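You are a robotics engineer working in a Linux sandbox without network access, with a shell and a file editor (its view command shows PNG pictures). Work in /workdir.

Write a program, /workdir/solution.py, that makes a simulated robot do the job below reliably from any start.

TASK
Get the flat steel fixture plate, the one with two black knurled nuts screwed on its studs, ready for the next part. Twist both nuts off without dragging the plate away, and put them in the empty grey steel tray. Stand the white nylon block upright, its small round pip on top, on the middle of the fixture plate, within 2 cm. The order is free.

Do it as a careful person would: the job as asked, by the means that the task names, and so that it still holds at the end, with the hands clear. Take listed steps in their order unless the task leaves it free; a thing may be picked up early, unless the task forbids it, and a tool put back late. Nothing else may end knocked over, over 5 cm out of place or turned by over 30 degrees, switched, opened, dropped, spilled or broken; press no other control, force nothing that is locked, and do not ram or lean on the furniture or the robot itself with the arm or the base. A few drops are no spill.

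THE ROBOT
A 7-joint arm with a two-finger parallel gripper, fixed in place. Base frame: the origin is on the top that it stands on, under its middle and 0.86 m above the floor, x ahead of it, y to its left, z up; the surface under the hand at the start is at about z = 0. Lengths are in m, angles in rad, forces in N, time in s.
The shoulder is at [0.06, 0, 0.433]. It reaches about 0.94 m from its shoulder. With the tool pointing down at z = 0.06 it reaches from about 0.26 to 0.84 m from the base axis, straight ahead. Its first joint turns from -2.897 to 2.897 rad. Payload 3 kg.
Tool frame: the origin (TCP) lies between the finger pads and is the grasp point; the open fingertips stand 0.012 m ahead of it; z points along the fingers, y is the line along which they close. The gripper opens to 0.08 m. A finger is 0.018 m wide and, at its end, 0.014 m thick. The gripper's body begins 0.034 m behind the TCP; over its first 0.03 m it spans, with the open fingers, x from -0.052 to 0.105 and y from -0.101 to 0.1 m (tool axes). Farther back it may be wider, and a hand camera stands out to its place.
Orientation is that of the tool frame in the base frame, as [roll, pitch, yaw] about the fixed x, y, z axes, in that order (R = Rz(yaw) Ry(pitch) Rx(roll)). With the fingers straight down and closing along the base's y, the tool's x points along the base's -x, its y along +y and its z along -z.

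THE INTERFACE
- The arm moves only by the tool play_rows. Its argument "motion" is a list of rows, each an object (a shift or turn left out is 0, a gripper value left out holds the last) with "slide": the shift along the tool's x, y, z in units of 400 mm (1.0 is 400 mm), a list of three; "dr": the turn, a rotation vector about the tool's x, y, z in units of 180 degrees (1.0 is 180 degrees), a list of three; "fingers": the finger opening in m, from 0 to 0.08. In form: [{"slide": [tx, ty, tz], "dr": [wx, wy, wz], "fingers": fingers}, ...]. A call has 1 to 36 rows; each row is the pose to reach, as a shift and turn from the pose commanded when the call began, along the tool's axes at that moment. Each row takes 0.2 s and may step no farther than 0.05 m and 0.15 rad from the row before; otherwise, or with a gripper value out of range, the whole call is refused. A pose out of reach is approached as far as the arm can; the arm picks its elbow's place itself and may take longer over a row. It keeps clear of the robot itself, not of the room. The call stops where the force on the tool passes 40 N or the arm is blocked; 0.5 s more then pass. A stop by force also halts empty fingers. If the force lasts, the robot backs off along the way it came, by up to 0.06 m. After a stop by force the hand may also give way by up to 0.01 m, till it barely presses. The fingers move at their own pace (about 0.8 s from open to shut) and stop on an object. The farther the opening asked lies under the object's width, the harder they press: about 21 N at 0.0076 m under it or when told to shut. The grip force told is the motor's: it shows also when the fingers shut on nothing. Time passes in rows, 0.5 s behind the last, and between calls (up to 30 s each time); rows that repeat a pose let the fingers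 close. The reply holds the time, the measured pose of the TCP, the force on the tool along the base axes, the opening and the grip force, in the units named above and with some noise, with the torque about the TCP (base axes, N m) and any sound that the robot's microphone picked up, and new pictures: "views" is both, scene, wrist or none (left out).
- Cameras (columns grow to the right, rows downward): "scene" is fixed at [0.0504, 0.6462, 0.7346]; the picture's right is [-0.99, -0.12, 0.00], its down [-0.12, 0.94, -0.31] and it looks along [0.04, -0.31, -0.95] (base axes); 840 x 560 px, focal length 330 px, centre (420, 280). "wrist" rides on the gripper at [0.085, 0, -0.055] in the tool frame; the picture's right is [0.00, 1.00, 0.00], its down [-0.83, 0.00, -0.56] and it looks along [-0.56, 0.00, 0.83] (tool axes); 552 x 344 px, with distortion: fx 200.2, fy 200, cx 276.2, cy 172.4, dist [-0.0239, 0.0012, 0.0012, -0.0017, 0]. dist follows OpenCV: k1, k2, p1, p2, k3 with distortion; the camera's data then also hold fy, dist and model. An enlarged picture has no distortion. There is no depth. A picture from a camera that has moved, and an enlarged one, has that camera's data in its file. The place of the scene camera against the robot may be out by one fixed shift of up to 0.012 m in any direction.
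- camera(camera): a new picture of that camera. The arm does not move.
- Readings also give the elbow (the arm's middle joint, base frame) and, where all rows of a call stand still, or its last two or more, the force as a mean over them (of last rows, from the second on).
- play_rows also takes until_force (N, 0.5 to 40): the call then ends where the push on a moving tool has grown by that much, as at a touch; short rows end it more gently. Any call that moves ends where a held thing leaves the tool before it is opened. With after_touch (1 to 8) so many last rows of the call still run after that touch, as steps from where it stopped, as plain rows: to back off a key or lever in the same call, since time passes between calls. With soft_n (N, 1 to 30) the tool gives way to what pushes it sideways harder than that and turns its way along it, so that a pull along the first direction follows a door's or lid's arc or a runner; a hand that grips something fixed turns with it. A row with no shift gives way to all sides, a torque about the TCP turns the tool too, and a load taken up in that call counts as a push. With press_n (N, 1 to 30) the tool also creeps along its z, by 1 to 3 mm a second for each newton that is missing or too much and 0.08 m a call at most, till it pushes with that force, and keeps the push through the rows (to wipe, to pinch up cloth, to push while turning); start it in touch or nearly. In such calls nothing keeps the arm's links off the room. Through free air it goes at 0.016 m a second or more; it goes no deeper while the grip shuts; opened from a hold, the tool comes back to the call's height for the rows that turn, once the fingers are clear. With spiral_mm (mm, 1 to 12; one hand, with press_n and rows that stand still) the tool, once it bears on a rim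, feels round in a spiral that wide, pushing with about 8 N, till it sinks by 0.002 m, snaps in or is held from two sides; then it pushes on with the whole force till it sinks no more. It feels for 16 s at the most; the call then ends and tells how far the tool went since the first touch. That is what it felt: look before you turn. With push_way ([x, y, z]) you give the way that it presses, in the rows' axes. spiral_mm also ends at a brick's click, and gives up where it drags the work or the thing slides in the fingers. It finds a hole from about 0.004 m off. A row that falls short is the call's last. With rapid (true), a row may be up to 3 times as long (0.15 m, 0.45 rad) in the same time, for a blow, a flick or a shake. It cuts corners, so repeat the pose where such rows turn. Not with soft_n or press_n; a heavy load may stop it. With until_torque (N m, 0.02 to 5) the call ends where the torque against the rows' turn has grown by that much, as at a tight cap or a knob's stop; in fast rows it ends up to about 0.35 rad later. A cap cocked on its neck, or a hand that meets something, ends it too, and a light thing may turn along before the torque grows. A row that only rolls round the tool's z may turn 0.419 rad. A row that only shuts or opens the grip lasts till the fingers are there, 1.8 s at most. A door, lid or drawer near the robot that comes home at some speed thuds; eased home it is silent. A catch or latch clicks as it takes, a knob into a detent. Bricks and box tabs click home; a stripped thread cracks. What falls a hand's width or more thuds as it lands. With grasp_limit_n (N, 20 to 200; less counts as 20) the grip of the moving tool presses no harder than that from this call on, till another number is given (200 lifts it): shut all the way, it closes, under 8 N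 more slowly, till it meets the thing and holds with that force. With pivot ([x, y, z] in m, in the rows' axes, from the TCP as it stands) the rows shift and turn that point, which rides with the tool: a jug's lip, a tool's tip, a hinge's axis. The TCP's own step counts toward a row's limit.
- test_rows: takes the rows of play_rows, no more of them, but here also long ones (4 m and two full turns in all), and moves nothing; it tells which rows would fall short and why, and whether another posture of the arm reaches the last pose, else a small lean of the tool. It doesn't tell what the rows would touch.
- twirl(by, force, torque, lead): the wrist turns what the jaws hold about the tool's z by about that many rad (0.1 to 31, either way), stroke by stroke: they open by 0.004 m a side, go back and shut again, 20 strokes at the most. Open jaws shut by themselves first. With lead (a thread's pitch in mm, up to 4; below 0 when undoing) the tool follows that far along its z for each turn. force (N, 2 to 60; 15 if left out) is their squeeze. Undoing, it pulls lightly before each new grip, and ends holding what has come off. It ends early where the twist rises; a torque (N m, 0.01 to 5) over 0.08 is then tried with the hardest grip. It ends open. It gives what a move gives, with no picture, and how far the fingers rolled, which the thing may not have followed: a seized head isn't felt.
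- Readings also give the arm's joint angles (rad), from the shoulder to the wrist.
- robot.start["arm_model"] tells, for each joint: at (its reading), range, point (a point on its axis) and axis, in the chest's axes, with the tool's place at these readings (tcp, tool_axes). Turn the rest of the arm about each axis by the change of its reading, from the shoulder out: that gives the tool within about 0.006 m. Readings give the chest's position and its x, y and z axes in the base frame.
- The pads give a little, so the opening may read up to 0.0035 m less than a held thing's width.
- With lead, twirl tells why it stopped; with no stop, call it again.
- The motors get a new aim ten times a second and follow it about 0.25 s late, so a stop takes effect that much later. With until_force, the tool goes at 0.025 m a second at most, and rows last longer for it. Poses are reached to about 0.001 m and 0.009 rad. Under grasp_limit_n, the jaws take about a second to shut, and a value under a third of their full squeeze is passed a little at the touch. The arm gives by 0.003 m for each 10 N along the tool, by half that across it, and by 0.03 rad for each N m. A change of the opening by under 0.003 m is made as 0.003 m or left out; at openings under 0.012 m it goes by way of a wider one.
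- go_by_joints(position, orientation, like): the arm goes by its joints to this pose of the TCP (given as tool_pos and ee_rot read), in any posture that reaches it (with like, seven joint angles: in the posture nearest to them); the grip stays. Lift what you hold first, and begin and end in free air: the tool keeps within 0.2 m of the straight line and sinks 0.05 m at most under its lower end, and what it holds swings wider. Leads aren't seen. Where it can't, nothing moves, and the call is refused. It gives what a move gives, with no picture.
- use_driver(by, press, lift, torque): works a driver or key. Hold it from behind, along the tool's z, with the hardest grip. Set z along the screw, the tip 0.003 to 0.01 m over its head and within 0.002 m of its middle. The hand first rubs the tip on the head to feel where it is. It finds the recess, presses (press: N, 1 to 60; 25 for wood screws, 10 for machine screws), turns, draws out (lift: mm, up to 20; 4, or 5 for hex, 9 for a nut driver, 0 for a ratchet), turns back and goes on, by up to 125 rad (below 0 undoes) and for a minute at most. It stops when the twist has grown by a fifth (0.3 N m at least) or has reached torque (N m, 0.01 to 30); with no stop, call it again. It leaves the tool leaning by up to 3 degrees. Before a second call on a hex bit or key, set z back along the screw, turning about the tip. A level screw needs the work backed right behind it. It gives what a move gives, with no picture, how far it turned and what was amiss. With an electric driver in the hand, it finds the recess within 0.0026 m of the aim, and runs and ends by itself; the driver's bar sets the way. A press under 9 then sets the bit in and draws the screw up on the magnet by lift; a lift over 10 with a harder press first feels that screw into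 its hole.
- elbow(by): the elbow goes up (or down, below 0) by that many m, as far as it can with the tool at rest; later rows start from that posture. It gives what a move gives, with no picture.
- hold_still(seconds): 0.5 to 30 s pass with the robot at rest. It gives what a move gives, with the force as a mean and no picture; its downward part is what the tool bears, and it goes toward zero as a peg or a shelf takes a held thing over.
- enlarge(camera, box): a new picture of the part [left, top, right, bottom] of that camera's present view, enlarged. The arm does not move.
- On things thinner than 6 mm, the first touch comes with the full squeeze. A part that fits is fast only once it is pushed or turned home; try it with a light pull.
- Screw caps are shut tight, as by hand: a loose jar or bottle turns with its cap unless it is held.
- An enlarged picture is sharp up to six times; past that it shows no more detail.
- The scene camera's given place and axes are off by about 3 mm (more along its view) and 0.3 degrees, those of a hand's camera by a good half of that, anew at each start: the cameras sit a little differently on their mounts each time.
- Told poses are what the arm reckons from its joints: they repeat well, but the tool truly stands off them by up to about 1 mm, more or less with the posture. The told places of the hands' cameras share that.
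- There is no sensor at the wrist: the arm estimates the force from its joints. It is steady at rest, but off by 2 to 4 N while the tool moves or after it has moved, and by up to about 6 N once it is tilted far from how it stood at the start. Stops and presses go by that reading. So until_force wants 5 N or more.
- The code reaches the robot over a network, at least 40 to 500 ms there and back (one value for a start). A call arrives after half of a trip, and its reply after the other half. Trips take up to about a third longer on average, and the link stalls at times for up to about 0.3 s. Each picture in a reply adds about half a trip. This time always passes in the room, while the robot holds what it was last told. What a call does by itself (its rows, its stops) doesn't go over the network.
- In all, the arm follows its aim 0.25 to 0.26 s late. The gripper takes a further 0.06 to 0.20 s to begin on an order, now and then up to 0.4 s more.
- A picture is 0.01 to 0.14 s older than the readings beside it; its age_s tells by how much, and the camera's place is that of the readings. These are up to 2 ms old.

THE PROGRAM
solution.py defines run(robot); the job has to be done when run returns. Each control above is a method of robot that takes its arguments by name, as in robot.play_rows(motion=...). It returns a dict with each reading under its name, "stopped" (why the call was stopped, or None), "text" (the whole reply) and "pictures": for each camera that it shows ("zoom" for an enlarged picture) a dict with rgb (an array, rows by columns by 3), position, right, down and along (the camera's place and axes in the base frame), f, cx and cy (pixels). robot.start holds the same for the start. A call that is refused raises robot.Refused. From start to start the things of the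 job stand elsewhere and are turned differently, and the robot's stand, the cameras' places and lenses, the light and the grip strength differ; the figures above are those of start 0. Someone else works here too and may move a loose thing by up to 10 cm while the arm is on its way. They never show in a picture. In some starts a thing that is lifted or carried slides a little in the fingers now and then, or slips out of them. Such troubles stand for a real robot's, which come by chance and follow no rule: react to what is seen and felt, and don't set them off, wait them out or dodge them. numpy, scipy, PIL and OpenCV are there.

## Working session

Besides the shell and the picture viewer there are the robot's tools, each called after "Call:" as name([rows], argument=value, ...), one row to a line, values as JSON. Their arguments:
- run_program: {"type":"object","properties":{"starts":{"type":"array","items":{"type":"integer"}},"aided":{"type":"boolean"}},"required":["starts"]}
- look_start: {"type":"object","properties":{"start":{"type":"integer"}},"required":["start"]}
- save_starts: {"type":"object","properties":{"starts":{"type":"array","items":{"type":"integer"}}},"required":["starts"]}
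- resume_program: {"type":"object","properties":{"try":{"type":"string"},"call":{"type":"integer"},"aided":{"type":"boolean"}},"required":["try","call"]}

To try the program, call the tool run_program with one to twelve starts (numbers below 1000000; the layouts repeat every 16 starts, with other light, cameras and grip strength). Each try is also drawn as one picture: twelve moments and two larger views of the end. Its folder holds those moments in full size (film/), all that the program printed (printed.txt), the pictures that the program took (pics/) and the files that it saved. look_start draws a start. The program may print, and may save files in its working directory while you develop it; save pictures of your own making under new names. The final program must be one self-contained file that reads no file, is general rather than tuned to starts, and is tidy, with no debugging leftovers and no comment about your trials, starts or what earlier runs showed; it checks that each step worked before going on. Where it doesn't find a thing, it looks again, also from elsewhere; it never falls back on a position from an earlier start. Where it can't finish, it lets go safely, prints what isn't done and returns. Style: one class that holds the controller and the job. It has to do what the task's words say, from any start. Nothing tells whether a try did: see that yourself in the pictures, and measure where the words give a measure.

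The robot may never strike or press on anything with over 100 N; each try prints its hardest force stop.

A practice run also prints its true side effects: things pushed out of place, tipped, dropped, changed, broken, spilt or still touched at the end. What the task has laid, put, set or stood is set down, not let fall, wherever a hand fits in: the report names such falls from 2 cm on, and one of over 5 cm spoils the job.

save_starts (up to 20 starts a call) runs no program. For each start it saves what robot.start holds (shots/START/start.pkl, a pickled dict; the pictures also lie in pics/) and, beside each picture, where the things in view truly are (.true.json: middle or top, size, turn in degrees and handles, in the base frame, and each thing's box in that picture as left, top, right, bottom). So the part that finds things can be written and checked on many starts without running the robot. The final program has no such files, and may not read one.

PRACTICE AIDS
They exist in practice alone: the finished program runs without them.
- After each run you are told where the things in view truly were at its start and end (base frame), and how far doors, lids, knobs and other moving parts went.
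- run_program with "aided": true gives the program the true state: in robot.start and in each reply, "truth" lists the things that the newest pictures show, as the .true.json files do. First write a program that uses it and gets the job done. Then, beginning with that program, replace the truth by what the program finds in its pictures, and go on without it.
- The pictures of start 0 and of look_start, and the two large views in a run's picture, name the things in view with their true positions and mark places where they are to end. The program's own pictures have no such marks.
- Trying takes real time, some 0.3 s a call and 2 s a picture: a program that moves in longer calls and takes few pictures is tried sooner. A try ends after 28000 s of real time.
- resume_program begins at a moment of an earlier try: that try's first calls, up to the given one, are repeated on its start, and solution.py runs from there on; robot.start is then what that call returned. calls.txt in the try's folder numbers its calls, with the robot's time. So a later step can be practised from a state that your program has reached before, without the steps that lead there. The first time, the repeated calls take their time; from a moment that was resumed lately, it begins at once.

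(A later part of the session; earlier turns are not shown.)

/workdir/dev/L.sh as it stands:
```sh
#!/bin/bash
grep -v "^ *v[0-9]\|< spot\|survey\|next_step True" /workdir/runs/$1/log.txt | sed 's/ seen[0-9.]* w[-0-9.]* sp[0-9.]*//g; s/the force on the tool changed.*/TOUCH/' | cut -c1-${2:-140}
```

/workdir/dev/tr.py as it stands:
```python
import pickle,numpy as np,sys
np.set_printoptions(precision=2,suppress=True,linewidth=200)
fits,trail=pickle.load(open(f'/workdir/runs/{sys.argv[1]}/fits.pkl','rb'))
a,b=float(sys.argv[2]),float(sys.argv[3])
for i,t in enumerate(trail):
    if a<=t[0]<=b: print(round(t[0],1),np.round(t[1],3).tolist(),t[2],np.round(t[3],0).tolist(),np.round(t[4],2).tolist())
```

Call:
run_program(starts=[259,267,240,287,271,180,44,101,167,243])

```text
start 259: the program ran to its end; ended at 461 s after 238 calls; force stops 0; side effects: none; picture: runs/019_start259/film.png
truly, at the start (base frame, m): fixture plate middle [0.403, 0.403, 0.023], turned 45.0 degrees; arbor tray top [0.58, 0.58, 0.004], turned 45.0 degrees; nylon blank middle [0.414, 0.604, 0.022], turned 45.0 degrees; knurled nut middle [0.375, 0.375, 0.038], turned 45.0 degrees; knurled nut middle [0.431, 0.431, 0.038], turned 45.0 degrees; front bush middle [0.156, 0.41, 0.027], slid to 0.0 (shut 0.0, open 0.016); steel link middle [0.167, 0.421, 0.011], turned 45.0 degrees; nylon pip middle [0.414, 0.604, 0.044], slid to -0.0 (shut 0.0, open 0.005); rear bush middle [0.092, 0.474, 0.027], slid to 0.0 (shut 0.0, open 0.016); press ram middle [-0.014, 0.368, 0.243], slid to 0.0 (shut 0.0, open 0.06); steel link middle [0.103, 0.485, 0.011], turned 45.0 degrees; press lever middle [-0.031, 0.458, 0.326], turned to 0.0 degrees (shut 0.0, open 150.0); collet nut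 middle [0.318, 0.714, 0.083], turned 45.0 degrees; arbor tray middle [0.58, 0.58, 0.02], turned 45.0 degrees; collet middle [0.318, 0.714, 0.072], turned 65.0 degrees; collet chuck middle [0.318, 0.714, 0.042], turned 45.0 degrees
truly, at the end (base frame, m): fixture plate middle [0.401, 0.402, 0.023], turned 45.0 degrees; arbor tray top [0.58, 0.58, 0.004], turned 45.0 degrees; nylon blank middle [0.401, 0.403, 0.042], turned 45.0 degrees; nylon pip middle [0.401, 0.403, 0.064], slid to 0.0 (shut 0.0, open 0.005); front bush middle [0.156, 0.41, 0.027], slid to 0.0 (shut 0.0, open 0.016); steel link middle [0.167, 0.421, 0.011], turned 45.0 degrees; knurled nut middle [0.529, 0.527, 0.014], turned -165.0 degrees; knurled nut middle [0.564, 0.55, 0.014], turned -162.0 degrees; collet nut middle [0.318, 0.714, 0.083], turned 45.0 degrees; collet middle [0.318, 0.714, 0.072], turned 65.0 degrees; rear bush middle [0.092, 0.474, 0.027], slid to 0.0 (shut 0.0, open 0.016); steel link middle [0.103, 0.485, 0.011], turned 45.0 degrees; arbor tray middle [0.58, 0.58, 0.02], turned 45.0 degrees; collet chuck middle [0.318, 0.714, 0.042], turned 45.0 degrees; collet middle [0.12, 0.636, 0.024], turned 45.0 degrees; press ram middle [-0.014, 0.368, 0.243], slid to 0.0 (shut 0.0, open 0.06)
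truly, parts that move: front bush slides from 0 (shut) to 16 (open) mm: 0 at the start, 0 to 0 on the way, 0 at the end; nylon pip slides from 0 (shut) to 5 (open) mm: -0 at the start, -0 to -0 on the way, 0 at the end; rear bush slides from 0 (shut) to 16 (open) mm: 0 at the start, 0 to 0 on the way, 0 at the end; press ram slides from 0 (shut) to 60 (open) mm: 0 at the start, 0 to 0 on the way, 0 at the end; press lever turns from 0 (shut) to 150 (open) degrees: 0 at the start, 0 to 0 on the way, 0 at the end; aluminium pip slides from 0 (shut) to 5 (open) mm: -0 at the start, -0 to -0 on the way, -0 at the end; brass pip slides from 0 (shut) to 5 (open) mm: 0 at the start, 0 to 0 on the way, 0 at the end
Done: both nuts lie in the tray and the block stands on the middle of the plate.

start 267: the program ran to its end; ended at 500 s after 235 calls; force stops 0; side effects: none; picture: runs/019_start267/film.png
truly, at the start (base frame, m): fixture plate middle [0.438, 0.438, 0.023], turned 45.0 degrees; arbor tray top [0.615, 0.615, 0.004], turned 45.0 degrees; nylon blank middle [0.203, 0.59, 0.022], turned 45.0 degrees; knurled nut middle [0.467, 0.467, 0.038], turned 45.0 degrees; knurled nut middle [0.41, 0.41, 0.038], turned 45.0 degrees; arbor tray middle [0.615, 0.615, 0.02], turned 45.0 degrees; middle bench drawer middle [0.474, 0.516, -0.15], slid to 0.0 (shut 0.0, open 0.36); front bush middle [0.191, 0.445, 0.027], slid to 0.0 (shut 0.0, open 0.016); steel link middle [0.202, 0.457, 0.011], turned 45.0 degrees
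truly, at the end (base frame, m): fixture plate middle [0.437, 0.438, 0.023], turned 45.0 degrees; arbor tray top [0.615, 0.615, 0.004], turned 45.0 degrees; nylon blank middle [0.439, 0.436, 0.042], turned 46.0 degrees; nylon pip middle [0.439, 0.436, 0.064], slid to 0.0 (shut 0.0, open 0.005); front bush middle [0.191, 0.445, 0.027], slid to 0.0 (shut 0.0, open 0.016); steel link middle [0.202, 0.457, 0.011], turned 45.0 degrees; knurled nut middle [0.564, 0.564, 0.014], turned -163.0 degrees; knurled nut middle [0.588, 0.601, 0.014], turned -162.0 degrees; collet nut middle [0.354, 0.749, 0.083], turned 45.0 degrees; rear bush middle [0.127, 0.509, 0.027], slid to 0.0 (shut 0.0, open 0.016); steel link middle [0.139, 0.52, 0.011], turned 45.0 degrees; arbor tray middle [0.615, 0.615, 0.02], turned 45.0 degrees; collet chuck middle [0.354, 0.749, 0.042], turned 45.0 degrees; collet middle [0.156, 0.672, 0.024], turned 45.0 degrees; middle bench drawer middle [0.474, 0.516, -0.15], slid to 0.0 (shut 0.0, open 0.36); collet tray middle [0.17, 0.721, 0.01], turned 45.0 degrees
truly, parts that move: middle bench drawer slides from 0 (shut) to 360 (open) mm: 0 at the start, 0 to 0 on the way, 0 at the end; front bush slides from 0 (shut) to 16 (open) mm: 0 at the start, 0 to 0 on the way, 0 at the end; rear bush slides from 0 (shut) to 16 (open) mm: 0 at the start, 0 to 0 on the way, 0 at the end; nylon pip slides from 0 (shut) to 5 (open) mm: -0 at the start, -0 to -0 on the way, 0 at the end; aluminium pip slides from 0 (shut) to 5 (open) mm: -0 at the start, -0 to -0 on the way, -0 at the end; brass pip slides from 0 (shut) to 5 (open) mm: 0 at the start, 0 to 0 on the way, 0 at the end; left bench drawer slides from 0 (shut) to 360 (open) mm: 0 at the start, 0 to 0 on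 the way, 0 at the end; right bench drawer slides from 0 (shut) to 360 (open) mm: 0 at the start, 0 to 0 on the way, 0 at the end
Done: both nuts lie in the tray and the block stands on the middle of the plate.

start 240: the program ran to its end; ended at 499 s after 247 calls; force stops 0; side effects: none; picture: runs/019_start240/film.png
truly, at the start (base frame, m): fixture plate middle [0.403, 0.403, 0.023], turned 45.0 degrees; arbor tray top [0.58, 0.58, 0.004], turned 45.0 degrees; nylon blank middle [0.387, 0.699, 0.022], turned 45.0 degrees
truly, at the end (base frame, m): fixture plate middle [0.403, 0.402, 0.023], turned 44.0 degrees; arbor tray top [0.58, 0.58, 0.004], turned 45.0 degrees; nylon blank middle [0.403, 0.4, 0.042], turned 134.0 degrees; nylon pip middle [0.403, 0.4, 0.064], slid to 0.0 (shut 0.0, open 0.005); front bush middle [0.156, 0.41, 0.027], slid to 0.0 (shut 0.0, open 0.016); steel link middle [0.167, 0.421, 0.011], turned 45.0 degrees; knurled nut middle [0.529, 0.527, 0.014], turned -97.0 degrees; knurled nut middle [0.556, 0.555, 0.014], turned -162.0 degrees; collet nut middle [0.318, 0.714, 0.083], turned 45.0 degrees; steel link middle [0.103, 0.485, 0.011], turned 45.0 degrees; arbor tray middle [0.58, 0.58, 0.02], turned 45.0 degrees; collet chuck middle [0.318, 0.714, 0.042], turned 45.0 degrees; collet middle [0.12, 0.636, 0.024], turned 45.0 degrees; middle bench drawer middle [0.438, 0.481, -0.15], slid to 0.0 (shut 0.0, open 0.36); collet tray middle [0.134, 0.686, 0.01], turned 45.0 degrees; collet middle [0.093, 0.68, 0.024], turned 85.0 degrees
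truly, parts that move: front bush slides from 0 (shut) to 16 (open) mm: 0 at the start, 0 to 0 on the way, 0 at the end; middle bench drawer slides from 0 (shut) to 360 (open) mm: 0 at the start, 0 to 0 on the way, 0 at the end; rear bush slides from 0 (shut) to 16 (open) mm: 0 at the start, 0 to 0 on the way, 0 at the end; aluminium pip slides from 0 (shut) to 5 (open) mm: -0 at the start, -0 to -0 on the way, -0 at the end; nylon pip slides from 0 (shut) to 5 (open) mm: -0 at the start, -0 to -0 on the way, 0 at the end; brass pip slides from 0 (shut) to 5 (open) mm: 0 at the start, 0 to 0 on the way, 0 at the end; left bench drawer slides from 0 (shut) to 360 (open) mm: 0 at the start, 0 to 0 on the way, 0 at the end; right bench drawer slides from 0 (shut) to 360 (open) mm: 0 at the start, 0 to 0 on the way, 0 at the end
Done: both nuts lie in the tray and the block stands on the middle of the plate.

start 287: the program ran to its end; ended at 580 s after 263 calls; force stops 0; side effects: none; picture: runs/019_start287/film.png
truly, at the start (base frame, m): fixture plate middle [0.42, 0.0, 0.023], turned 0.0 degrees; arbor tray top [0.67, 0.0, 0.004], turned 0.0 degrees; nylon blank middle [0.696, 0.234, 0.022], turned 0.0 degrees; press lever middle [0.152, 0.346, 0.326], turned to 0.0 degrees (shut 0.0, open 150.0); rear bush middle [0.25, 0.27, 0.027], slid to 0.0 (shut 0.0, open 0.016); steel link middle [0.266, 0.27, 0.011], turned 0.0 degrees; collet middle [0.385, 0.365, 0.024], turned 0.0 degrees; front bush middle [0.25, 0.18, 0.027], slid to 0.0 (shut 0.0, open 0.016); collet middle [0.397, 0.415, 0.024], turned 40.0 degrees; steel link middle [0.266, 0.18, 0.011], turned 0.0 degrees; end mill middle [0.34, 0.52, 0.055], turned 0.0 degrees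; collet tray middle [0.43, 0.39, 0.01], turned 0.0 degrees; end mill middle [0.385, 0.52, 0.057], turned 0.0 degrees; collet middle [0.472, 0.415, 0.024], turned 60.0 degrees; end mill middle [0.43, 0.52, 0.059], turned 0.0 degrees; measuring jug middle [0.235, 0.59, 0.073], turned -90.0 degrees
truly, at the end (base frame, m): fixture plate middle [0.419, -0.002, 0.023], turned 0.0 degrees; arbor tray top [0.67, 0.0, 0.004], turned 0.0 degrees; nylon blank middle [0.412, 0.009, 0.042], turned -176.0 degrees; nylon pip middle [0.412, 0.009, 0.064], slid to 0.0 (shut 0.0, open 0.005); front bush middle [0.25, 0.18, 0.027], slid to 0.0 (shut 0.0, open 0.016); steel link middle [0.266, 0.18, 0.011], turned 0.0 degrees; knurled nut middle [0.597, -0.001, 0.014], turned 139.0 degrees; knurled nut middle [0.638, 0.008, 0.014], turned 115.0 degrees; collet nut middle [0.58, 0.28, 0.083], turned 0.0 degrees; rear bush middle [0.25, 0.27, 0.027], slid to 0.0 (shut 0.0, open 0.016); steel link middle [0.266, 0.27, 0.011], turned 0.0 degrees; collet chuck middle [0.58, 0.28, 0.042], turned 0.0 degrees; arbor tray middle [0.67, 0.0, 0.02], turned 0.0 degrees; collet middle [0.385, 0.365, 0.024], turned 0.0 degrees; middle bench drawer middle [0.5, 0.03, -0.15], slid to 0.0 (shut 0.0, open 0.36); collet tray middle [0.43, 0.39, 0.01], turned 0.0 degrees
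truly, parts that move: press lever turns from 0 (shut) to 150 (open) degrees: 0 at the start, 0 to 0 on the way, 0 at the end; rear bush slides from 0 (shut) to 16 (open) mm: 0 at the start, 0 to 0 on the way, 0 at the end; front bush slides from 0 (shut) to 16 (open) mm: 0 at the start, 0 to 0 on the way, 0 at the end; press ram slides from 0 (shut) to 60 (open) mm: 0 at the start, 0 to 0 on the way, 0 at the end; middle bench drawer slides from 0 (shut) to 360 (open) mm: 0 at the start, 0 to 0 on the way, 0 at the end; aluminium pip slides from 0 (shut) to 5 (open) mm: -0 at the start, -0 to -0 on the way, -0 at the end; brass pip slides from 0 (shut) to 5 (open) mm: 0 at the start, 0 to 0 on the way, 0 at the end; nylon pip slides from 0 (shut) to 5 (open) mm: -0 at the start, -0 to -0 on the way, 0 at the end
Setback: the nylon block slipped out of the fingers.
Done: both nuts lie in the tray and the block stands on the middle of the plate.

start 271: the program ran to its end; ended at 625 s after 295 calls; force stops 0; side effects: none; picture: runs/019_start271/film.png
truly, at the start (base frame, m): fixture plate middle [0.42, 0.0, 0.023], turned 0.0 degrees; arbor tray top [0.67, 0.0, 0.004], turned 0.0 degrees; nylon blank middle [0.696, 0.234, 0.022], turned 0.0 degrees; press lever middle [0.152, 0.346, 0.326], turned to 0.0 degrees (shut 0.0, open 150.0); collet middle [0.385, 0.365, 0.024], turned 0.0 degrees; collet nut middle [0.58, 0.28, 0.083], turned 0.0 degrees; collet middle [0.58, 0.28, 0.072], turned 20.0 degrees; collet middle [0.397, 0.415, 0.024], turned 40.0 degrees; rear bush middle [0.25, 0.27, 0.027], slid to 0.0 (shut 0.0, open 0.016); press ram middle [0.1, 0.27, 0.243], slid to 0.0 (shut 0.0, open 0.06); collet middle [0.472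, 0.415, 0.024], turned 60.0 degrees; collet tray middle [0.43, 0.39, 0.01], turned 0.0 degrees; steel link middle [0.266, 0.27, 0.011], turned 0.0 degrees; collet chuck middle [0.58, 0.28, 0.042], turned 0.0 degrees; front bush middle [0.25, 0.18, 0.027], slid to 0.0 (shut 0.0, open 0.016); steel link middle [0.266, 0.18, 0.011], turned 0.0 degrees
truly, at the end (base frame, m): fixture plate middle [0.419, 0.0, 0.023], turned 2.0 degrees; arbor tray top [0.67, 0.0, 0.004], turned 0.0 degrees; nylon blank middle [0.419, 0.0, 0.042], turned 92.0 degrees; nylon pip middle [0.419, 0.0, 0.064], slid to 0.0 (shut 0.0, open 0.005); front bush middle [0.25, 0.18, 0.027], slid to 0.0 (shut 0.0, open 0.016); knurled nut middle [0.597, -0.001, 0.014], turned 130.0 degrees; steel link middle [0.266, 0.18, 0.011], turned 0.0 degrees; knurled nut middle [0.643, -0.001, 0.014], turned 153.0 degrees; collet nut middle [0.58, 0.28, 0.083], turned 0.0 degrees; rear bush middle [0.25, 0.27, 0.027], slid to 0.0 (shut 0.0, open 0.016); steel link middle [0.266, 0.27, 0.011], turned 0.0 degrees; arbor tray middle [0.67, 0.0, 0.02], turned 0.0 degrees; collet chuck middle [0.58, 0.28, 0.042], turned 0.0 degrees; middle bench drawer middle [0.5, 0.03, -0.15], slid to 0.0 (shut 0.0, open 0.36); press ram middle [0.1, 0.27, 0.243], slid to 0.0 (shut 0.0, open 0.06); collet tray middle [0.43, 0.39, 0.01], turned 0.0 degrees
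truly, parts that move: press lever turns from 0 (shut) to 150 (open) degrees: 0 at the start, 0 to 0 on the way, 0 at the end; rear bush slides from 0 (shut) to 16 (open) mm: 0 at the start, 0 to 0 on the way, 0 at the end; press ram slides from 0 (shut) to 60 (open) mm: 0 at the start, 0 to 0 on the way, 0 at the end; front bush slides from 0 (shut) to 16 (open) mm: 0 at the start, 0 to 0 on the way, 0 at the end; middle bench drawer slides from 0 (shut) to 360 (open) mm: 0 at the start, 0 to 0 on the way, 0 at the end; aluminium pip slides from 0 (shut) to 5 (open) mm: -0 at the start, -0 to -0 on the way, -0 at the end; brass pip slides from 0 (shut) to 5 (open) mm: 0 at the start, 0 to 0 on the way, 0 at the end; nylon pip slides from 0 (shut) to 5 (open) mm: -0 at the start, -0 to -0 on the way, 0 at the end
Setback: the nylon block is no longer where it was.
Done: both nuts lie in the tray and the block stands on the middle of the plate.

start 180: the program ran to its end; ended at 543 s after 255 calls; force stops 0; side effects: none; picture: runs/019_start180/film.png
truly, at the start (base frame, m): fixture plate middle [0.474, 0.474, 0.023], turned 45.0 degrees; arbor tray top [0.651, 0.65, 0.004], turned 45.0 degrees; nylon blank middle [0.281, 0.678, 0.022], turned 45.0 degrees; press ram middle [0.057, 0.438, 0.243], slid to 0.0 (shut 0.0, open 0.06); press lever middle [0.04, 0.529, 0.326], turned to 0.0 degrees (shut 0.0, open 150.0); grey rag middle [-0.164, 0.337, 0.003], its own corners [[-0.167, 0.193, 0.003], [-0.024, 0.329, 0.003], [-0.159, 0.474, 0.004], [-0.303, 0.339, 0.003]], 100% lying open; rear bush middle [0.163, 0.544, 0.027], slid to 0.0 (shut 0.0, open 0.016); steel flat middle [-0.064, 0.248, 0.006], turned 45.0 degrees; steel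 flat middle [-0.021, 0.205, 0.006], turned 45.0 degrees; steel link middle [0.174, 0.556, 0.011], turned 45.0 degrees; front bush middle [0.226, 0.481, 0.027], slid to 0.0 (shut 0.0, open 0.016); lid middle [-0.382, 0.481, 0.216], turned 45.0 degrees; oil pot middle [-0.247, 0.516, 0.023], turned 45.0 degrees; steel link middle [0.238, 0.492, 0.011], turned 45.0 degrees; oil can middle [-0.219, 0.643, 0.093], turned 45.0 degrees; measuring jug middle [-0.074, 0.76, 0.073], turned -45.0 degrees
truly, at the end (base frame, m): fixture plate middle [0.472, 0.471, 0.023], turned 45.0 degrees; arbor tray top [0.651, 0.651, 0.004], turned 45.0 degrees; nylon blank middle [0.472, 0.47, 0.042], turned 45.0 degrees; nylon pip middle [0.472, 0.47, 0.064], slid to 0.0 (shut 0.0, open 0.005); front bush middle [0.226, 0.481, 0.027], slid to 0.0 (shut 0.0, open 0.016); steel link middle [0.238, 0.492, 0.011], turned 45.0 degrees; knurled nut middle [0.603, 0.602, 0.014], turned -166.0 degrees; knurled nut middle [0.626, 0.644, 0.014], turned -155.0 degrees; collet nut middle [0.389, 0.785, 0.083], turned 45.0 degrees; rear bush middle [0.163, 0.544, 0.027], slid to 0.0 (shut 0.0, open 0.016); collet middle [0.389, 0.785, 0.072], turned 65.0 degrees; steel link middle [0.174, 0.556, 0.011], turned 45.0 degrees; arbor tray middle [0.651, 0.651, 0.02], turned 45.0 degrees; collet chuck middle [0.389, 0.785, 0.042], turned 45.0 degrees; collet middle [0.191, 0.707, 0.024], turned 45.0 degrees; press ram middle [0.057, 0.438, 0.243], slid to 0.0 (shut 0.0, open 0.06)
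truly, parts that move: press ram slides from 0 (shut) to 60 (open) mm: 0 at the start, 0 to 0 on the way, 0 at the end; press lever turns from 0 (shut) to 150 (open) degrees: 0 at the start, 0 to 0 on the way, 0 at the end; rear bush slides from 0 (shut) to 16 (open) mm: 0 at the start, 0 to 0 on the way, 0 at the end; front bush slides from 0 (shut) to 16 (open) mm: 0 at the start, 0 to 0 on the way, 0 at the end; nylon pip slides from 0 (shut) to 5 (open) mm: -0 at the start, -0 to -0 on the way, 0 at the end; aluminium pip slides from 0 (shut) to 5 (open) mm: -0 at the start, -0 to -0 on the way, -0 at the end
Done: both nuts lie in the tray and the block stands on the middle of the plate.

start 44: the program ran to its end; ended at 555 s after 253 calls; force stops 0; side effects: none; picture: runs/019_start44/film.png
truly, at the start (base frame, m): fixture plate middle [0.474, 0.474, 0.023], turned 45.0 degrees; arbor tray top [0.651, 0.65, 0.004], turned 45.0 degrees; nylon blank middle [0.427, 0.6, 0.022], turned 45.0 degrees; press lever middle [0.04, 0.529, 0.326], turned to 0.0 degrees (shut 0.0, open 150.0); press ram middle [0.057, 0.438, 0.243], slid to 0.0 (shut 0.0, open 0.06); rear bush middle [0.163, 0.544, 0.027], slid to 0.0 (shut 0.0, open 0.016); steel link middle [0.174, 0.556, 0.011], turned 45.0 degrees; front bush middle [0.226, 0.481, 0.027], slid to 0.0 (shut 0.0, open 0.016); steel link middle [0.238, 0.492, 0.011], turned 45.0 degrees; end mill middle [0.05, 0.785, 0.055], turned 45.0 degrees; measuring jug middle [-0.074, 0.76, 0.073], turned -45.0 degrees; collet middle [0.191, 0.707, 0.024], turned 45.0 degrees; collet middle [0.164, 0.751, 0.024], turned 85.0 degrees; end mill middle [0.081, 0.817, 0.057], turned 45.0 degrees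; dull burr middle [-0.007, 0.303, 0.006], slid to 0.0 (shut 0.0, open 0.003); end mill middle [0.113, 0.848, 0.059], turned 45.0 degrees
truly, at the end (base frame, m): fixture plate middle [0.472, 0.472, 0.023], turned 46.0 degrees; arbor tray top [0.651, 0.65, 0.004], turned 45.0 degrees; nylon blank middle [0.473, 0.471, 0.042], turned 45.0 degrees; nylon pip middle [0.473, 0.471, 0.064], slid to 0.0 (shut 0.0, open 0.005); front bush middle [0.226, 0.481, 0.027], slid to 0.0 (shut 0.0, open 0.016); steel link middle [0.238, 0.492, 0.011], turned 45.0 degrees; knurled nut middle [0.603, 0.602, 0.014], turned -163.0 degrees; knurled nut middle [0.645, 0.621, 0.014], turned -90.0 degrees; rear bush middle [0.163, 0.544, 0.027], slid to 0.0 (shut 0.0, open 0.016); steel link middle [0.174, 0.556, 0.011], turned 45.0 degrees; arbor tray middle [0.651, 0.65, 0.02], turned 45.0 degrees; collet middle [0.191, 0.707, 0.024], turned 45.0 degrees; middle bench drawer middle [0.509, 0.552, -0.15], slid to 0.0 (shut 0.0, open 0.36); press ram middle [0.057, 0.438, 0.243], slid to 0.0 (shut 0.0, open 0.06); collet tray middle [0.205, 0.757, 0.01], turned 45.0 degrees; collet middle [0.164, 0.751, 0.024], turned 85.0 degrees
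truly, parts that move: press lever turns from 0 (shut) to 150 (open) degrees: 0 at the start, 0 to 0.1 on the way, 0.1 at the end; press ram slides from 0 (shut) to 60 (open) mm: 0 at the start, 0 to 0 on the way, 0 at the end; rear bush slides from 0 (shut) to 16 (open) mm: 0 at the start, 0 to 0 on the way, 0 at the end; front bush slides from 0 (shut) to 16 (open) mm: 0 at the start, 0 to 0 on the way, 0 at the end; dull burr slides from 0 (shut) to 3 (open) mm: 0 at the start, 0 to 0 on the way, 0 at the end; bright burr slides from 0 (shut) to 3 (open) mm: -0 at the start, -0 to -0 on the way, -0 at the end; nylon pip slides from 0 (shut) to 5 (open) mm: -0 at the start, -0 to -0 on the way, 0 at the end; middle bench drawer slides from 0 (shut) to 360 (open) mm: 0 at the start, 0 to 0 on the way, 0 at the end
Done: both nuts lie in the tray and the block stands on the middle of the plate.

start 101: the program ran to its end; ended at 722 s after 279 calls; force stops 0; side effects: none; picture: runs/019_start101/film.png
truly, at the start (base frame, m): fixture plate middle [0.438, 0.438, 0.023], turned 45.0 degrees; arbor tray top [0.615, 0.615, 0.004], turned 45.0 degrees; nylon blank middle [0.441, 0.722, 0.022], turned 45.0 degrees; press lever middle [0.005, 0.493, 0.326], turned to 0.0 degrees (shut 0.0, open 150.0); press ram middle [0.021, 0.403, 0.243], slid to 0.0 (shut 0.0, open 0.06); rear bush middle [0.127, 0.509, 0.027], slid to 0.0 (shut 0.0, open 0.016); steel link middle [0.139, 0.52, 0.011], turned 45.0 degrees; front bush middle [0.191, 0.445, 0.027], slid to 0.0 (shut 0.0, open 0.016); steel link middle [0.202, 0.457, 0.011], turned 45.0 degrees; collet middle [0.156, 0.672, 0.024], turned 45.0 degrees; end mill middle [0.014, 0.75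, 0.055], turned 45.0 degrees; measuring jug middle [-0.109, 0.725, 0.073], turned -45.0 degrees; collet middle [0.129, 0.716, 0.024], turned 85.0 degrees; dull burr middle [-0.043, 0.268, 0.006], slid to 0.0 (shut 0.0, open 0.003); end mill middle [0.046, 0.781, 0.057], turned 45.0 degrees; bright burr middle [0.0, 0.226, 0.006], slid to -0.0 (shut 0.0, open 0.003)
truly, at the end (base frame, m): fixture plate middle [0.437, 0.438, 0.023], turned 45.0 degrees; arbor tray top [0.615, 0.615, 0.004], turned 45.0 degrees; nylon blank middle [0.439, 0.438, 0.042], turned 135.0 degrees; nylon pip middle [0.439, 0.438, 0.064], slid to 0.0 (shut 0.0, open 0.005); front bush middle [0.191, 0.445, 0.027], slid to 0.0 (shut 0.0, open 0.016); steel link middle [0.202, 0.457, 0.011], turned 45.0 degrees; knurled nut middle [0.564, 0.566, 0.014], turned -161.0 degrees; knurled nut middle [0.595, 0.599, 0.014], turned -164.0 degrees; rear bush middle [0.127, 0.509, 0.027], slid to 0.0 (shut 0.0, open 0.016); steel link middle [0.139, 0.52, 0.011], turned 45.0 degrees; arbor tray middle [0.615, 0.615, 0.02], turned 45.0 degrees; collet middle [0.156, 0.672, 0.024], turned 45.0 degrees; middle bench drawer middle [0.474, 0.516, -0.15], slid to 0.0 (shut 0.0, open 0.36); press ram middle [0.021, 0.403, 0.243], slid to 0.0 (shut 0.0, open 0.06); collet tray middle [0.17, 0.721, 0.01], turned 45.0 degrees; collet middle [0.129, 0.716, 0.024], turned 85.0 degrees
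truly, parts that move: press lever turns from 0 (shut) to 150 (open) degrees: 0 at the start, 0 to 0 on the way, 0 at the end; press ram slides from 0 (shut) to 60 (open) mm: 0 at the start, 0 to 0 on the way, 0 at the end; rear bush slides from 0 (shut) to 16 (open) mm: 0 at the start, 0 to 0 on the way, 0 at the end; front bush slides from 0 (shut) to 16 (open) mm: 0 at the start, 0 to 0 on the way, 0 at the end; dull burr slides from 0 (shut) to 3 (open) mm: 0 at the start, 0 to 0 on the way, 0 at the end; bright burr slides from 0 (shut) to 3 (open) mm: -0 at the start, -0 to -0 on the way, -0 at the end; middle bench drawer slides from 0 (shut) to 360 (open) mm: 0 at the start, 0 to 0 on the way, 0 at the end; nylon pip slides from 0 (shut) to 5 (open) mm: -0 at the start, -0 to -0 on the way, 0 at the end
Setback: the nylon block is no longer where it was.
Done: both nuts lie in the tray and the block stands on the middle of the plate.

start 167: the program ran to its end; ended at 695 s after 312 calls; force stops 0; side effects: none; picture: runs/019_start167/film.png
truly, at the start (base frame, m): fixture plate middle [0.438, 0.438, 0.023], turned 45.0 degrees; arbor tray top [0.615, 0.615, 0.004], turned 45.0 degrees; nylon blank middle [0.49, 0.718, 0.022], turned 45.0 degrees; press lever middle [0.005, 0.493, 0.326], turned to 0.0 degrees (shut 0.0, open 150.0); press ram middle [0.021, 0.403, 0.243], slid to 0.0 (shut 0.0, open 0.06); rear bush middle [0.127, 0.509, 0.027], slid to 0.0 (shut 0.0, open 0.016); steel link middle [0.139, 0.52, 0.011], turned 45.0 degrees; end mill middle [0.014, 0.75, 0.055], turned 45.0 degrees; collet middle [0.156, 0.672, 0.024], turned 45.0 degrees; measuring jug middle [-0.109, 0.725, 0.073], turned -45.0 degrees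; collet middle [0.129, 0.716, 0.024], turned 85.0 degrees; end mill middle [0.046, 0.781, 0.057], turned 45.0 degrees; front bush middle [0.191, 0.445, 0.027], slid to 0.0 (shut 0.0, open 0.016); steel link middle [0.202, 0.457, 0.011], turned 45.0 degrees; end mill middle [0.078, 0.813, 0.059], turned 45.0 degrees; collet tray middle [0.17, 0.721, 0.01], turned 45.0 degrees
truly, at the end (base frame, m): fixture plate middle [0.488, 0.479, 0.023], turned 110.0 degrees; arbor tray top [0.615, 0.615, 0.004], turned 45.0 degrees; nylon blank middle [0.488, 0.481, 0.042], turned -70.0 degrees; nylon pip middle [0.488, 0.481, 0.064], slid to 0.0 (shut 0.0, open 0.005); knurled nut middle [0.564, 0.564, 0.014], turned -162.0 degrees; knurled nut middle [0.614, 0.586, 0.018], turned 22.0 degrees; arbor tray middle [0.615, 0.615, 0.02], turned 45.0 degrees; collet nut middle [0.354, 0.749, 0.083], turned 45.0 degrees; collet chuck middle [0.354, 0.749, 0.042], turned 45.0 degrees; front bush middle [0.191, 0.445, 0.027], slid to 0.0 (shut 0.0, open 0.016); steel link middle [0.202, 0.457, 0.011], turned 45.0 degrees; aluminium pip middle [0.576, 0.781, 0.044], slid to -0.0 (shut 0.0, open 0.005); middle bench drawer middle [0.474, 0.516, -0.15], slid to 0.0 (shut 0.0, open 0.36); aluminium blank middle [0.576, 0.781, 0.022], turned 45.0 degrees; steel link middle [0.139, 0.52, 0.011], turned 45.0 degrees; collet middle [0.156, 0.672, 0.024], turned 45.0 degrees
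truly, parts that move: press lever turns from 0 (shut) to 150 (open) degrees: 0 at the start, 0 to 0 on the way, 0 at the end; press ram slides from 0 (shut) to 60 (open) mm: 0 at the start, 0 to 0 on the way, 0 at the end; rear bush slides from 0 (shut) to 16 (open) mm: 0 at the start, 0 to 0 on the way, 0 at the end; front bush slides from 0 (shut) to 16 (open) mm: 0 at the start, 0 to 0 on the way, 0 at the end; middle bench drawer slides from 0 (shut) to 360 (open) mm: 0 at the start, 0 to 0 on the way, 0 at the end; nylon pip slides from 0 (shut) to 5 (open) mm: -0 at the start, -0 to -0 on the way, 0 at the end; aluminium pip slides from 0 (shut) to 5 (open) mm: -0 at the start, -0 to -0 on the way, -0 at the end; brass pip slides from 0 (shut) to 5 (open) mm: 0 at the start, 0 to 0 on the way, 0 at the end
Setback: the fingers missed the nut.
Setback: the hand fell short of its aim (None).
Setback: the hand fell short of its aim (None).
Done: both nuts lie in the tray and the block stands on the middle of the plate.

start 243: the program ran to its end; ended at 664 s after 317 calls; force stops 0; side effects: none; picture: runs/019_start243/film.png
truly, at the start (base frame, m): fixture plate middle [0.403, 0.403, 0.023], turned 45.0 degrees; arbor tray top [0.58, 0.58, 0.004], turned 45.0 degrees; nylon blank middle [0.414, 0.604, 0.022], turned 45.0 degrees; front bush middle [0.156, 0.41, 0.027], slid to 0.0 (shut 0.0, open 0.016); rear bush middle [0.092, 0.474, 0.027], slid to 0.0 (shut 0.0, open 0.016); steel link middle [0.167, 0.421, 0.011], turned 45.0 degrees; steel link middle [0.103, 0.485, 0.011], turned 45.0 degrees; collet middle [0.12, 0.636, 0.024], turned 45.0 degrees; collet nut middle [0.318, 0.714, 0.083], turned 45.0 degrees; collet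 middle [0.318, 0.714, 0.072], turned 65.0 degrees; knurled nut middle [0.375, 0.375, 0.038], turned 45.0 degrees; nylon pip middle [0.414, 0.604, 0.044], slid to -0.0 (shut 0.0, open 0.005); collet middle [0.093, 0.68, 0.024], turned 85.0 degrees; collet chuck middle [0.318, 0.714, 0.042], turned 45.0 degrees; knurled nut middle [0.431, 0.431, 0.038], turned 45.0 degrees; collet tray middle [0.134, 0.686, 0.01], turned 45.0 degrees
truly, at the end (base frame, m): fixture plate middle [0.403, 0.403, 0.023], turned 45.0 degrees; arbor tray top [0.58, 0.58, 0.004], turned 45.0 degrees; nylon blank middle [0.405, 0.403, 0.042], turned -45.0 degrees; nylon pip middle [0.405, 0.403, 0.064], slid to 0.0 (shut 0.0, open 0.005); front bush middle [0.156, 0.41, 0.027], slid to 0.0 (shut 0.0, open 0.016); steel link middle [0.167, 0.421, 0.011], turned 45.0 degrees; knurled nut middle [0.53, 0.527, 0.014], turned -164.0 degrees; knurled nut middle [0.561, 0.559, 0.014], turned -164.0 degrees; collet nut middle [0.318, 0.714, 0.083], turned 45.0 degrees; collet middle [0.318, 0.714, 0.072], turned 65.0 degrees; rear bush middle [0.092, 0.474, 0.027], slid to 0.0 (shut 0.0, open 0.016); steel link middle [0.103, 0.485, 0.011], turned 45.0 degrees; arbor tray middle [0.58, 0.58, 0.02], turned 45.0 degrees; collet middle [0.12, 0.636, 0.024], turned 45.0 degrees; press ram middle [-0.014, 0.368, 0.243], slid to 0.0 (shut 0.0, open 0.06); collet tray middle [0.134, 0.686, 0.01], turned 45.0 degrees
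truly, parts that move: front bush slides from 0 (shut) to 16 (open) mm: 0 at the start, 0 to 0 on the way, 0 at the end; rear bush slides from 0 (shut) to 16 (open) mm: 0 at the start, 0 to 0 on the way, 0 at the end; nylon pip slides from 0 (shut) to 5 (open) mm: -0 at the start, -0 to -0 on the way, 0 at the end; aluminium pip slides from 0 (shut) to 5 (open) mm: -0 at the start, -0 to -0 on the way, -0 at the end; brass pip slides from 0 (shut) to 5 (open) mm: 0 at the start, 0 to 0 on the way, 0 at the end; gauge needle turns from 0 (shut) to 360 (open) degrees: -0.1 at the start, -0.1 to -0.1 on the way, -0.1 at the end; press ram slides from 0 (shut) to 60 (open) mm: 0 at the start, 0 to 0 on the way, 0 at the end
Setback: the nylon block is no longer where it was.
Setback: the nylon block is no longer where it was.
Done: both nuts lie in the tray and the block stands on the middle of the plate.
```

```bash
cd /workdir; bash dev/L.sh 019_start167 200 | grep -v "> take \[" | sed -n '/reach_for_nut/,/> look_at_block/p' | cut -c1-175 | head -90
```

```text
 > reach_for_nut [NUT[0.4672, 0.4662, 0.028, 0.0]] t 76.4
  < still_there PLATE[0.4393, 0.4382, 0.0, 0.7813] s0.46/0.28
 > unscrew [NUT[0.4677, 0.4664, 0.028, 0.0]] t 84.3
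    roll 92.7 [0.4663, 0.4668, 0.0431, 3.1496, 0.0] [-6.7, -6.0, 10.0] -0.11 [0.3, 1.0, 0.5, 1.8, -0.9, 0.6, -1.8]
    roll 102.5 [0.4671, 0.4663, 0.0435, 3.1476, 0.002] [-0.8, -0.2, -6.6] -0.11 [0.3, 1.0, 0.5, 1.8, -0.9, 0.6, -1.8]
    roll 112.8 [0.4662, 0.4666, 0.045, 3.1596, 0.002] [-4.2, -2.6, -5.6] 0.06 [0.3, 1.0, 0.5, 1.8, -0.9, 0.6, -1.8]
    roll 125.2 [0.4658, 0.4654, 0.0463, 3.1586, -0.004] [-4.9, 0.5, -6.3] -0.18 [0.3, 1.0, 0.5, 1.8, -0.9, 0.6, -1.8]
    roll 135.7 [0.4671, 0.4657, 0.0473, 3.1556, 0.002] [-2.0, -1.3, -5.2] -0.04 [0.3, 1.0, 0.5, 1.8, -0.9, 0.6, -1.8]
    roll 146.3 [0.4665, 0.4654, 0.0476, 3.1596, 0.002] [-2.6, -0.3, -5.3] 0.02 [0.3, 1.0, 0.5, 1.8, -0.9, 0.6, -1.8]
    roll 157.0 [0.4682, 0.466, 0.0488, 3.1576, 0.0] [-1.8, -5.2, -4.1] 0.01 [0.3, 1.0, 0.5, 1.8, -0.9, 0.6, -1.8]
    roll 168.6 [0.4669, 0.4665, 0.0496, 3.1536, 0.002] [0.9, 2.3, -6.0] -0.05 [0.3, 1.0, 0.5, 1.8, -0.9, 0.6, -1.8]
    roll 178.8 [0.466, 0.4658, 0.0518, 3.1636, 0.0] [-4.4, -0.5, -3.6] -0.02 [0.3, 1.0, 0.5, 1.8, -0.9, 0.6, -1.8]
    roll 188.9 [0.4678, 0.4659, 0.0521, 3.1556, 0.001] [-0.9, 0.3, -4.7] -0.02 [0.3, 1.0, 0.5, 1.8, -0.8, 0.6, -1.8]
    roll 198.5 [0.4673, 0.4666, 0.0612, 3.1486, -0.002] [-0.2, -1.2, -1.7] -0.05 [0.3, 1.0, 0.5, 1.8, -0.8, 0.6, -1.8]
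 > lead_away [NUT[0.4677, 0.4664, 0.038, 0.0]] t 200.8
> store_nut [] t 202.8
 < choose [[0.5652, 0.564, 0.018, 3.932, 0.0]; 0.0377]
 > carry [[0.5652, 0.564, 0.018, 3.932, 0.0]] t 202.8
 < still_there TRAY[0.6158, 0.6155, 0.0, 0.7778] s0.64/0.57
 > set_down [[0.5652, 0.564, 0.018, 3.932, 0.0]] t 209.5
    STOP 218.6 [0.5658, 0.5647, 0.0177, 3.9306, 0.002] w 0.0277 F [-1.6, 0.7, 1.6] stopped in row 18: TOUCH
 < set_down True
> take_next [] t 222.2
  < look_again [TRAY[0.6152, 0.6152, 0.0, 0.7817] s0.44/0.31; rec]
 < nuts_in_tray [NUT[0.5641, 0.5639, 0.004, 1.5708] s0.46/0.01]
  < look_again [PLATE[0.4398, 0.4373, 0.0, 0.7768] s0.56/0.45; rec]
 < nuts_on_studs [NUT[0.4113, 0.4093, 0.028, 0.0]]
 > reach_for_nut [NUT[0.4113, 0.4093, 0.028, 0.0]] t 250.6
  < still_there PLATE[0.4404, 0.437, 0.0, 0.7768] s0.50/0.33
 > unscrew [NUT[0.4118, 0.4089, 0.028, 0.0]] t 258.4
    roll 266.5 [0.4094, 0.4095, 0.0421, 3.1626, 0.0] [-10.1, -3.7, 10.7] -0.02 [0.3, 0.9, 0.5, 2.1, -1.0, 0.4, -1.6]
    roll 276.4 [0.4094, 0.4086, 0.0436, 3.1676, 0.001] [-5.1, -0.1, -4.1] -0.02 [0.3, 0.9, 0.5, 2.1, -1.0, 0.4, -1.6]
    roll 286.9 [0.4105, 0.4071, 0.0447, 3.1646, 0.0] [-3.4, -2.5, -5.6] 0.0 [0.3, 0.9, 0.5, 2.1, -1.0, 0.4, -1.6]
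    roll 296.9 [0.412, 0.4092, 0.0455, 3.1606, -0.002] [-1.0, -0.7, -6.2] -0.04 [0.3, 0.9, 0.5, 2.1, -1.0, 0.5, -1.6]
    roll 306.9 [0.4109, 0.4077, 0.0471, 3.1606, 0.0] [-4.0, -1.1, -5.3] 0.09 [0.3, 0.9, 0.5, 2.1, -1.0, 0.5, -1.6]
    roll 317.6 [0.411, 0.4082, 0.0485, 3.1676, 0.003] [-4.9, -3.0, -3.8] -0.06 [0.3, 0.9, 0.5, 2.1, -1.0, 0.4, -1.6]
    roll 330.1 [0.4105, 0.4087, 0.0491, 3.1676, 0.003] [-3.5, -1.7, -6.0] 0.06 [0.3, 0.9, 0.5, 2.1, -1.0, 0.4, -1.6]
    roll 343.2 [0.4103, 0.4086, 0.0496, 3.1636, 0.002] [-2.0, -0.9, -4.8] -0.08 [0.3, 0.9, 0.5, 2.1, -1.0, 0.5, -1.6]
    roll 354.0 [0.4107, 0.4093, 0.0506, 3.1606, 0.002] [-1.4, -0.6, -4.5] 0.04 [0.3, 0.9, 0.5, 2.1, -1.0, 0.5, -1.6]
    roll 364.9 [0.4106, 0.4093, 0.0522, 3.1636, 0.0] [-3.3, -2.4, -5.9] 0.05 [0.3, 0.9, 0.5, 2.1, -1.0, 0.5, -1.6]
    roll 375.7 [0.4106, 0.4086, 0.0588, 3.1646, 0.0] [-3.7, 0.0, -2.7] -0.06 [0.3, 0.8, 0.5, 2.1, -1.0, 0.5, -1.6]
  ! take RuntimeError('the fingers missed the nut')
 ! unscrew RuntimeError('the fingers missed the nut')
! take_next RuntimeError('the fingers missed the nut')
> get_clear [] t 381.9
> take_next [] t 388.6
  < look_again [TRAY[0.6152, 0.615, 0.0, 0.7817] s0.44/0.31; rec]
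 < nuts_in_tray [NUT[0.5645, 0.5635, 0.004, 1.5708] s0.48/0.04]
  < look_again [PLATE[0.4389, 0.4364, 0.0, 0.7896] s0.55/0.44; rec]
 < nuts_on_studs []
 > find_stray_nut [[NUT[0.5645, 0.5635, 0.004, 1.5708] s0.48/0.04]] t 412.8
 < find_stray_nut NUT[0.4254, 0.4005, 0.02, 0.5236] s0.53/0.26
 > pick_up [NUT[0.4254, 0.4005, 0.02, 0.5236] s0.53/0.26] t 488.6
  > scan [NUT[0.4254, 0.4005, 0.02, 0.5236] s0.53/0.26] t 488.6
  < scan NUT[0.4236, 0.4019, 0.02, 0.5236]
  < choose [[0.4236, 0.4019, 0.035, 0.5236, 0.0]; 0.0520]
  < still_there NUT[0.4266, 0.4002, 0.02, 0.5236] s0.70/0.34
> store_nut [] t 525.2
 < choose [[0.5897, 0.6009, 0.0231, 3.9233, 0.3]; 0.0412]
 > carry [[0.5897, 0.6009, 0.0231, 3.9233, 0.3]] t 525.2
 ! carry RuntimeError('the hand fell short of its aim (None)')
! store_nut RuntimeError('the hand fell short of its aim (None)')
> get_clear [] t 527.9
   STOP 529.1 [0.4265, 0.3992, 0.0784, 0.5266, -0.002] w 0.0312 F [-3.7, 0.5, -15.8] stopped in row 1: TOUCH
> store_nut [] t 529.1
 < choose [[0.5897, 0.6009, 0.0231, 3.9233, 0.3]; 0.0412]
 > carry [[0.5897, 0.6009, 0.0231, 3.9233, 0.3]] t 529.1
 ! carry RuntimeError('the hand fell short of its aim (None)')
! store_nut RuntimeError('the hand fell short of its aim (None)')
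> get_clear [] t 535.3
> store_nut [] t 539.2
 < choose [[0.6038, 0.5811, 0.0231, 3.5233, 0.3]; 0.0299]
 > carry [[0.6038, 0.5811, 0.0231, 3.5233, 0.3]] t 539.2
 < still_there TRAY[0.6158, 0.6152, 0.0, 0.7817] s0.50/0.31
 > set_down [[0.6038, 0.5811, 0.0231, 3.5233, 0.3]] t 543.4
    STOP 551.2 [0.603, 0.5819, 0.024, 3.5228, 0.299] w 0.0199 F [0.3, -0.1, 0.3] stopped in row 34: TOUCH
 < set_down True
> take_next [] t 554.9
  < look_again [TRAY[0.6156, 0.6154, 0.0, 0.7817] s0.44/0.31; rec]
 < nuts_in_tray [NUT_ON_SIDE[0.6143, 0.5858, 0.004, 3.6652] s0.49/0.14; NUT[0.5642, 0.5636, 0.004, 2.0944] s0.47/0.03]
   > find [[rec]; [0.4389, 0.4364, 0.0, 0.7896]] t 581.6
   < find PLATE[0.4874, 0.4794, 0.0, 1.9199] s0.63/0.53
  < look_again [PLATE[0.4889, 0.479, 0.0, 1.9199] s0.54/0.40; rec]
 < nuts_on_studs []
 > look_at_block [] t 589.5
```

```bash
cd /workdir; for r in 271 101 243 287; do echo == $r; bash dev/L.sh 019_start$r 130 | sed -n '/> look_at_block/,$p' | grep "look_at_block BLO\|choose\|still_there\|STOP\|set_down \[" ; done
```

```text
== 271
 < look_at_block BLOCK[0.6966, 0.2349, 0.0, 0.0] s0.77/0.62
  < choose [[0.6966, 0.2351, 0.024, 3.1416, 0.0]; 0.0540]
  < still_there None
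 < look_at_block BLOCK[0.6104, 0.1992, 0.0, 0.0222] s0.81/0.70
  < choose [[0.61, 0.1992, 0.024, 1.593, -0.3]; 0.0740]
  < still_there BLOCK[0.6095, 0.1997, 0.0, 0.0222] s0.64/0.31
 < still_there PLATE[0.4201, 0.0005, 0.0, 0.0287] s0.59/0.51
 > set_down [[0.4204, 0.0005, 0.0442, 3.1703, -0.297]] t 567.5
    STOP 573.5 [0.4208, 0.0008, 0.0436, 3.1706, -0.292] w 0.0499 F [1.2, 0.6, 0.0] stopped in row 25: TOUCH
 < look_at_block BLOCK[0.4206, 0.0, 0.02, 1.5995] s0.52/0.27
== 101
 < look_at_block BLOCK[0.4417, 0.7225, 0.0, 0.798] s0.81/0.70
  < choose [[0.442, 0.7225, 0.024, -1.1728, 0.7]; 0.0800]
  < still_there None
 < look_at_block BLOCK[0.4478, 0.6422, 0.0, 0.798] s0.78/0.64
  < choose [[0.4478, 0.6425, 0.024, 2.3688, 0.0]; 0.0740]
  < still_there BLOCK[0.4474, 0.6423, 0.0, 0.798] s0.70/0.50
 < still_there PLATE[0.4383, 0.4377, 0.0, 0.7858] s0.62/0.48
 > set_down [[0.4384, 0.4369, 0.0443, 3.9274, -0.002]] t 659.3
    STOP 666.3 [0.439, 0.4372, 0.0442, 3.9236, 0.0] w 0.0502 F [-0.3, 2.2, -1.2] stopped in row 25: TOUCH
 < look_at_block BLOCK[0.4396, 0.4383, 0.02, 2.3566] s0.54/0.30
== 243
 < look_at_block BLOCK[0.4163, 0.6039, 0.0, 0.798] s0.76/0.61
  < choose [[0.4163, 0.6046, 0.024, 0.798, 0.0]; 0.0540]
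  < still_there None
 < look_at_block BLOCK[0.4693, 0.6144, 0.0, 0.7585] s0.72/0.49
  < choose [[0.4693, 0.6151, 0.024, 2.3293, 0.0]; 0.0740]
  < still_there None
 < look_at_block BLOCK[0.4693, 0.6144, 0.0, 0.761] s0.72/0.48
  < choose [[0.4691, 0.6151, 0.024, 2.3317, 0.0]; 0.0740]
  < still_there BLOCK[0.4691, 0.6151, 0.0, 0.761]
 < still_there PLATE[0.4038, 0.4032, 0.0, 0.7848] s0.59/0.46
 > set_down [[0.4048, 0.4027, 0.0432, 0.7848, 0.0]] t 618.1
    STOP 624.1 [0.4048, 0.4034, 0.0431, 0.7826, 0.0] w 0.0501 F [-2.1, 0.3, 0.3] stopped in row 26: TOUCH
 < look_at_block BLOCK[0.4067, 0.4034, 0.02, 2.3556] s0.54/0.33
== 287
 < look_at_block BLOCK[0.6958, 0.2334, 0.0, 0.0] s0.77/0.62
  < choose [[0.6958, 0.2334, 0.024, 3.1416, 0.0]; 0.0540]
  < still_there BLOCK[0.6961, 0.2336, 0.0, 0.0] s0.81/0.66
    STOP 519.9 [0.4188, -0.0021, 0.0896, -0.0056, 0.004] w 0.0 F [0.4, 1.1, -0.1] stopped in row 13: the held thing left the tool;
 < look_at_block BLOCK[0.4115, 0.0091, 0.02, 0.0617] s0.54/0.26
```

```bash
cd /workdir; grep -B1 "still_there" runs/019_start243/log.txt | grep -A1 " v[0-9]" | tail -12 | cut -c1-100; grep -B1 "still_there NUT" runs/019_start167/log.txt | cut -c1-100; python3 dev/tr.py 019_start167 372 383;  python3 dev/tr.py 019_start167 520 540
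```

```text
--
     v35 [0.4168, 0.6048, 0.0831, 0.7996, 0.0]
  < still_there None
--
     v51 [0.4694, 0.6153, 0.0836, 2.3286, 0.0]
  < still_there None
--
     v67 [0.4688, 0.6155, 0.0849, 2.3276, 0.0]
  < still_there BLOCK[0.4691, 0.6151, 0.0, 0.761]
--
    v68 [0.4059, 0.4022, 0.0877, 0.7886, -0.002]
 < still_there PLATE[0.4038, 0.4032, 0.0, 0.7848] s0.59/0.46 seen0.66 w-0.06 sp1.04
     v44 [0.4238, 0.4014, 0.0948, 0.5216, 0.001]
  < still_there NUT[0.4266, 0.4002, 0.02, 0.5236] s0.70/0.34 seen1.00 w0.04 sp0.72
375.7 [0.411, 0.409, 0.059, 3.165, 0.0] 0.0277 [-4.0, 0.0, -3.0] [0.25, 0.85, 0.51, 2.08, -0.96, 0.47, -1.65]
377.0 [0.412, 0.408, 0.06, 3.156, 0.0] 0.0378 [-1.0, 0.0, -1.0] [0.25, 0.85, 0.51, 2.08, -0.96, 0.47, -1.65]
379.7 [0.411, 0.409, 0.06, -0.44, 0.003] 0.0378 [-1.0, 1.0, -1.0] [0.92, 0.72, -0.04, 2.15, 0.12, 0.26, 1.21]
380.6 [0.413, 0.41, 0.058, -0.44, -0.007] 0.0382 [-5.0, -1.0, 12.0] [0.93, 0.73, -0.06, 2.14, 0.11, 0.27, 1.23]
381.9 [0.415, 0.411, 0.06, -0.438, -0.011] 0.0 [-1.0, -1.0, 15.0] [0.93, 0.73, -0.06, 2.14, 0.11, 0.26, 1.22]
525.2 [0.426, 0.402, 0.036, 0.522, -0.005] 0.0312 [-4.0, 2.0, 1.0] [0.77, 0.8, 0.04, 2.11, -0.14, 0.24, 0.41]
527.9 [0.426, 0.4, 0.08, 0.524, -0.002] 0.0312 [-3.0, -2.0, -18.0] [0.77, 0.67, 0.04, 2.17, -0.14, 0.31, 0.41]
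529.1 [0.426, 0.399, 0.078, 0.527, -0.002] 0.0312 [-4.0, 0.0, -16.0] [0.77, 0.68, 0.04, 2.16, -0.14, 0.31, 0.41]
531.6 [0.426, 0.4, 0.085, 0.529, -0.005] 0.0312 [-1.0, -0.0, -18.0] [0.75, 0.66, 0.06, 2.17, -0.13, 0.3, 0.4]
535.3 [0.512, 0.504, 0.091, 2.278, 0.136] 0.0199 [-1.0, -0.0, -1.0] [0.58, 0.96, 0.32, 1.57, -0.6, 0.75, -1.04]
539.2 [0.512, 0.503, 0.17, 2.277, 0.136] 0.0199 [-0.0, 2.0, -1.0] [0.54, 0.8, 0.37, 1.64, -0.55, 0.84, -1.08]
```

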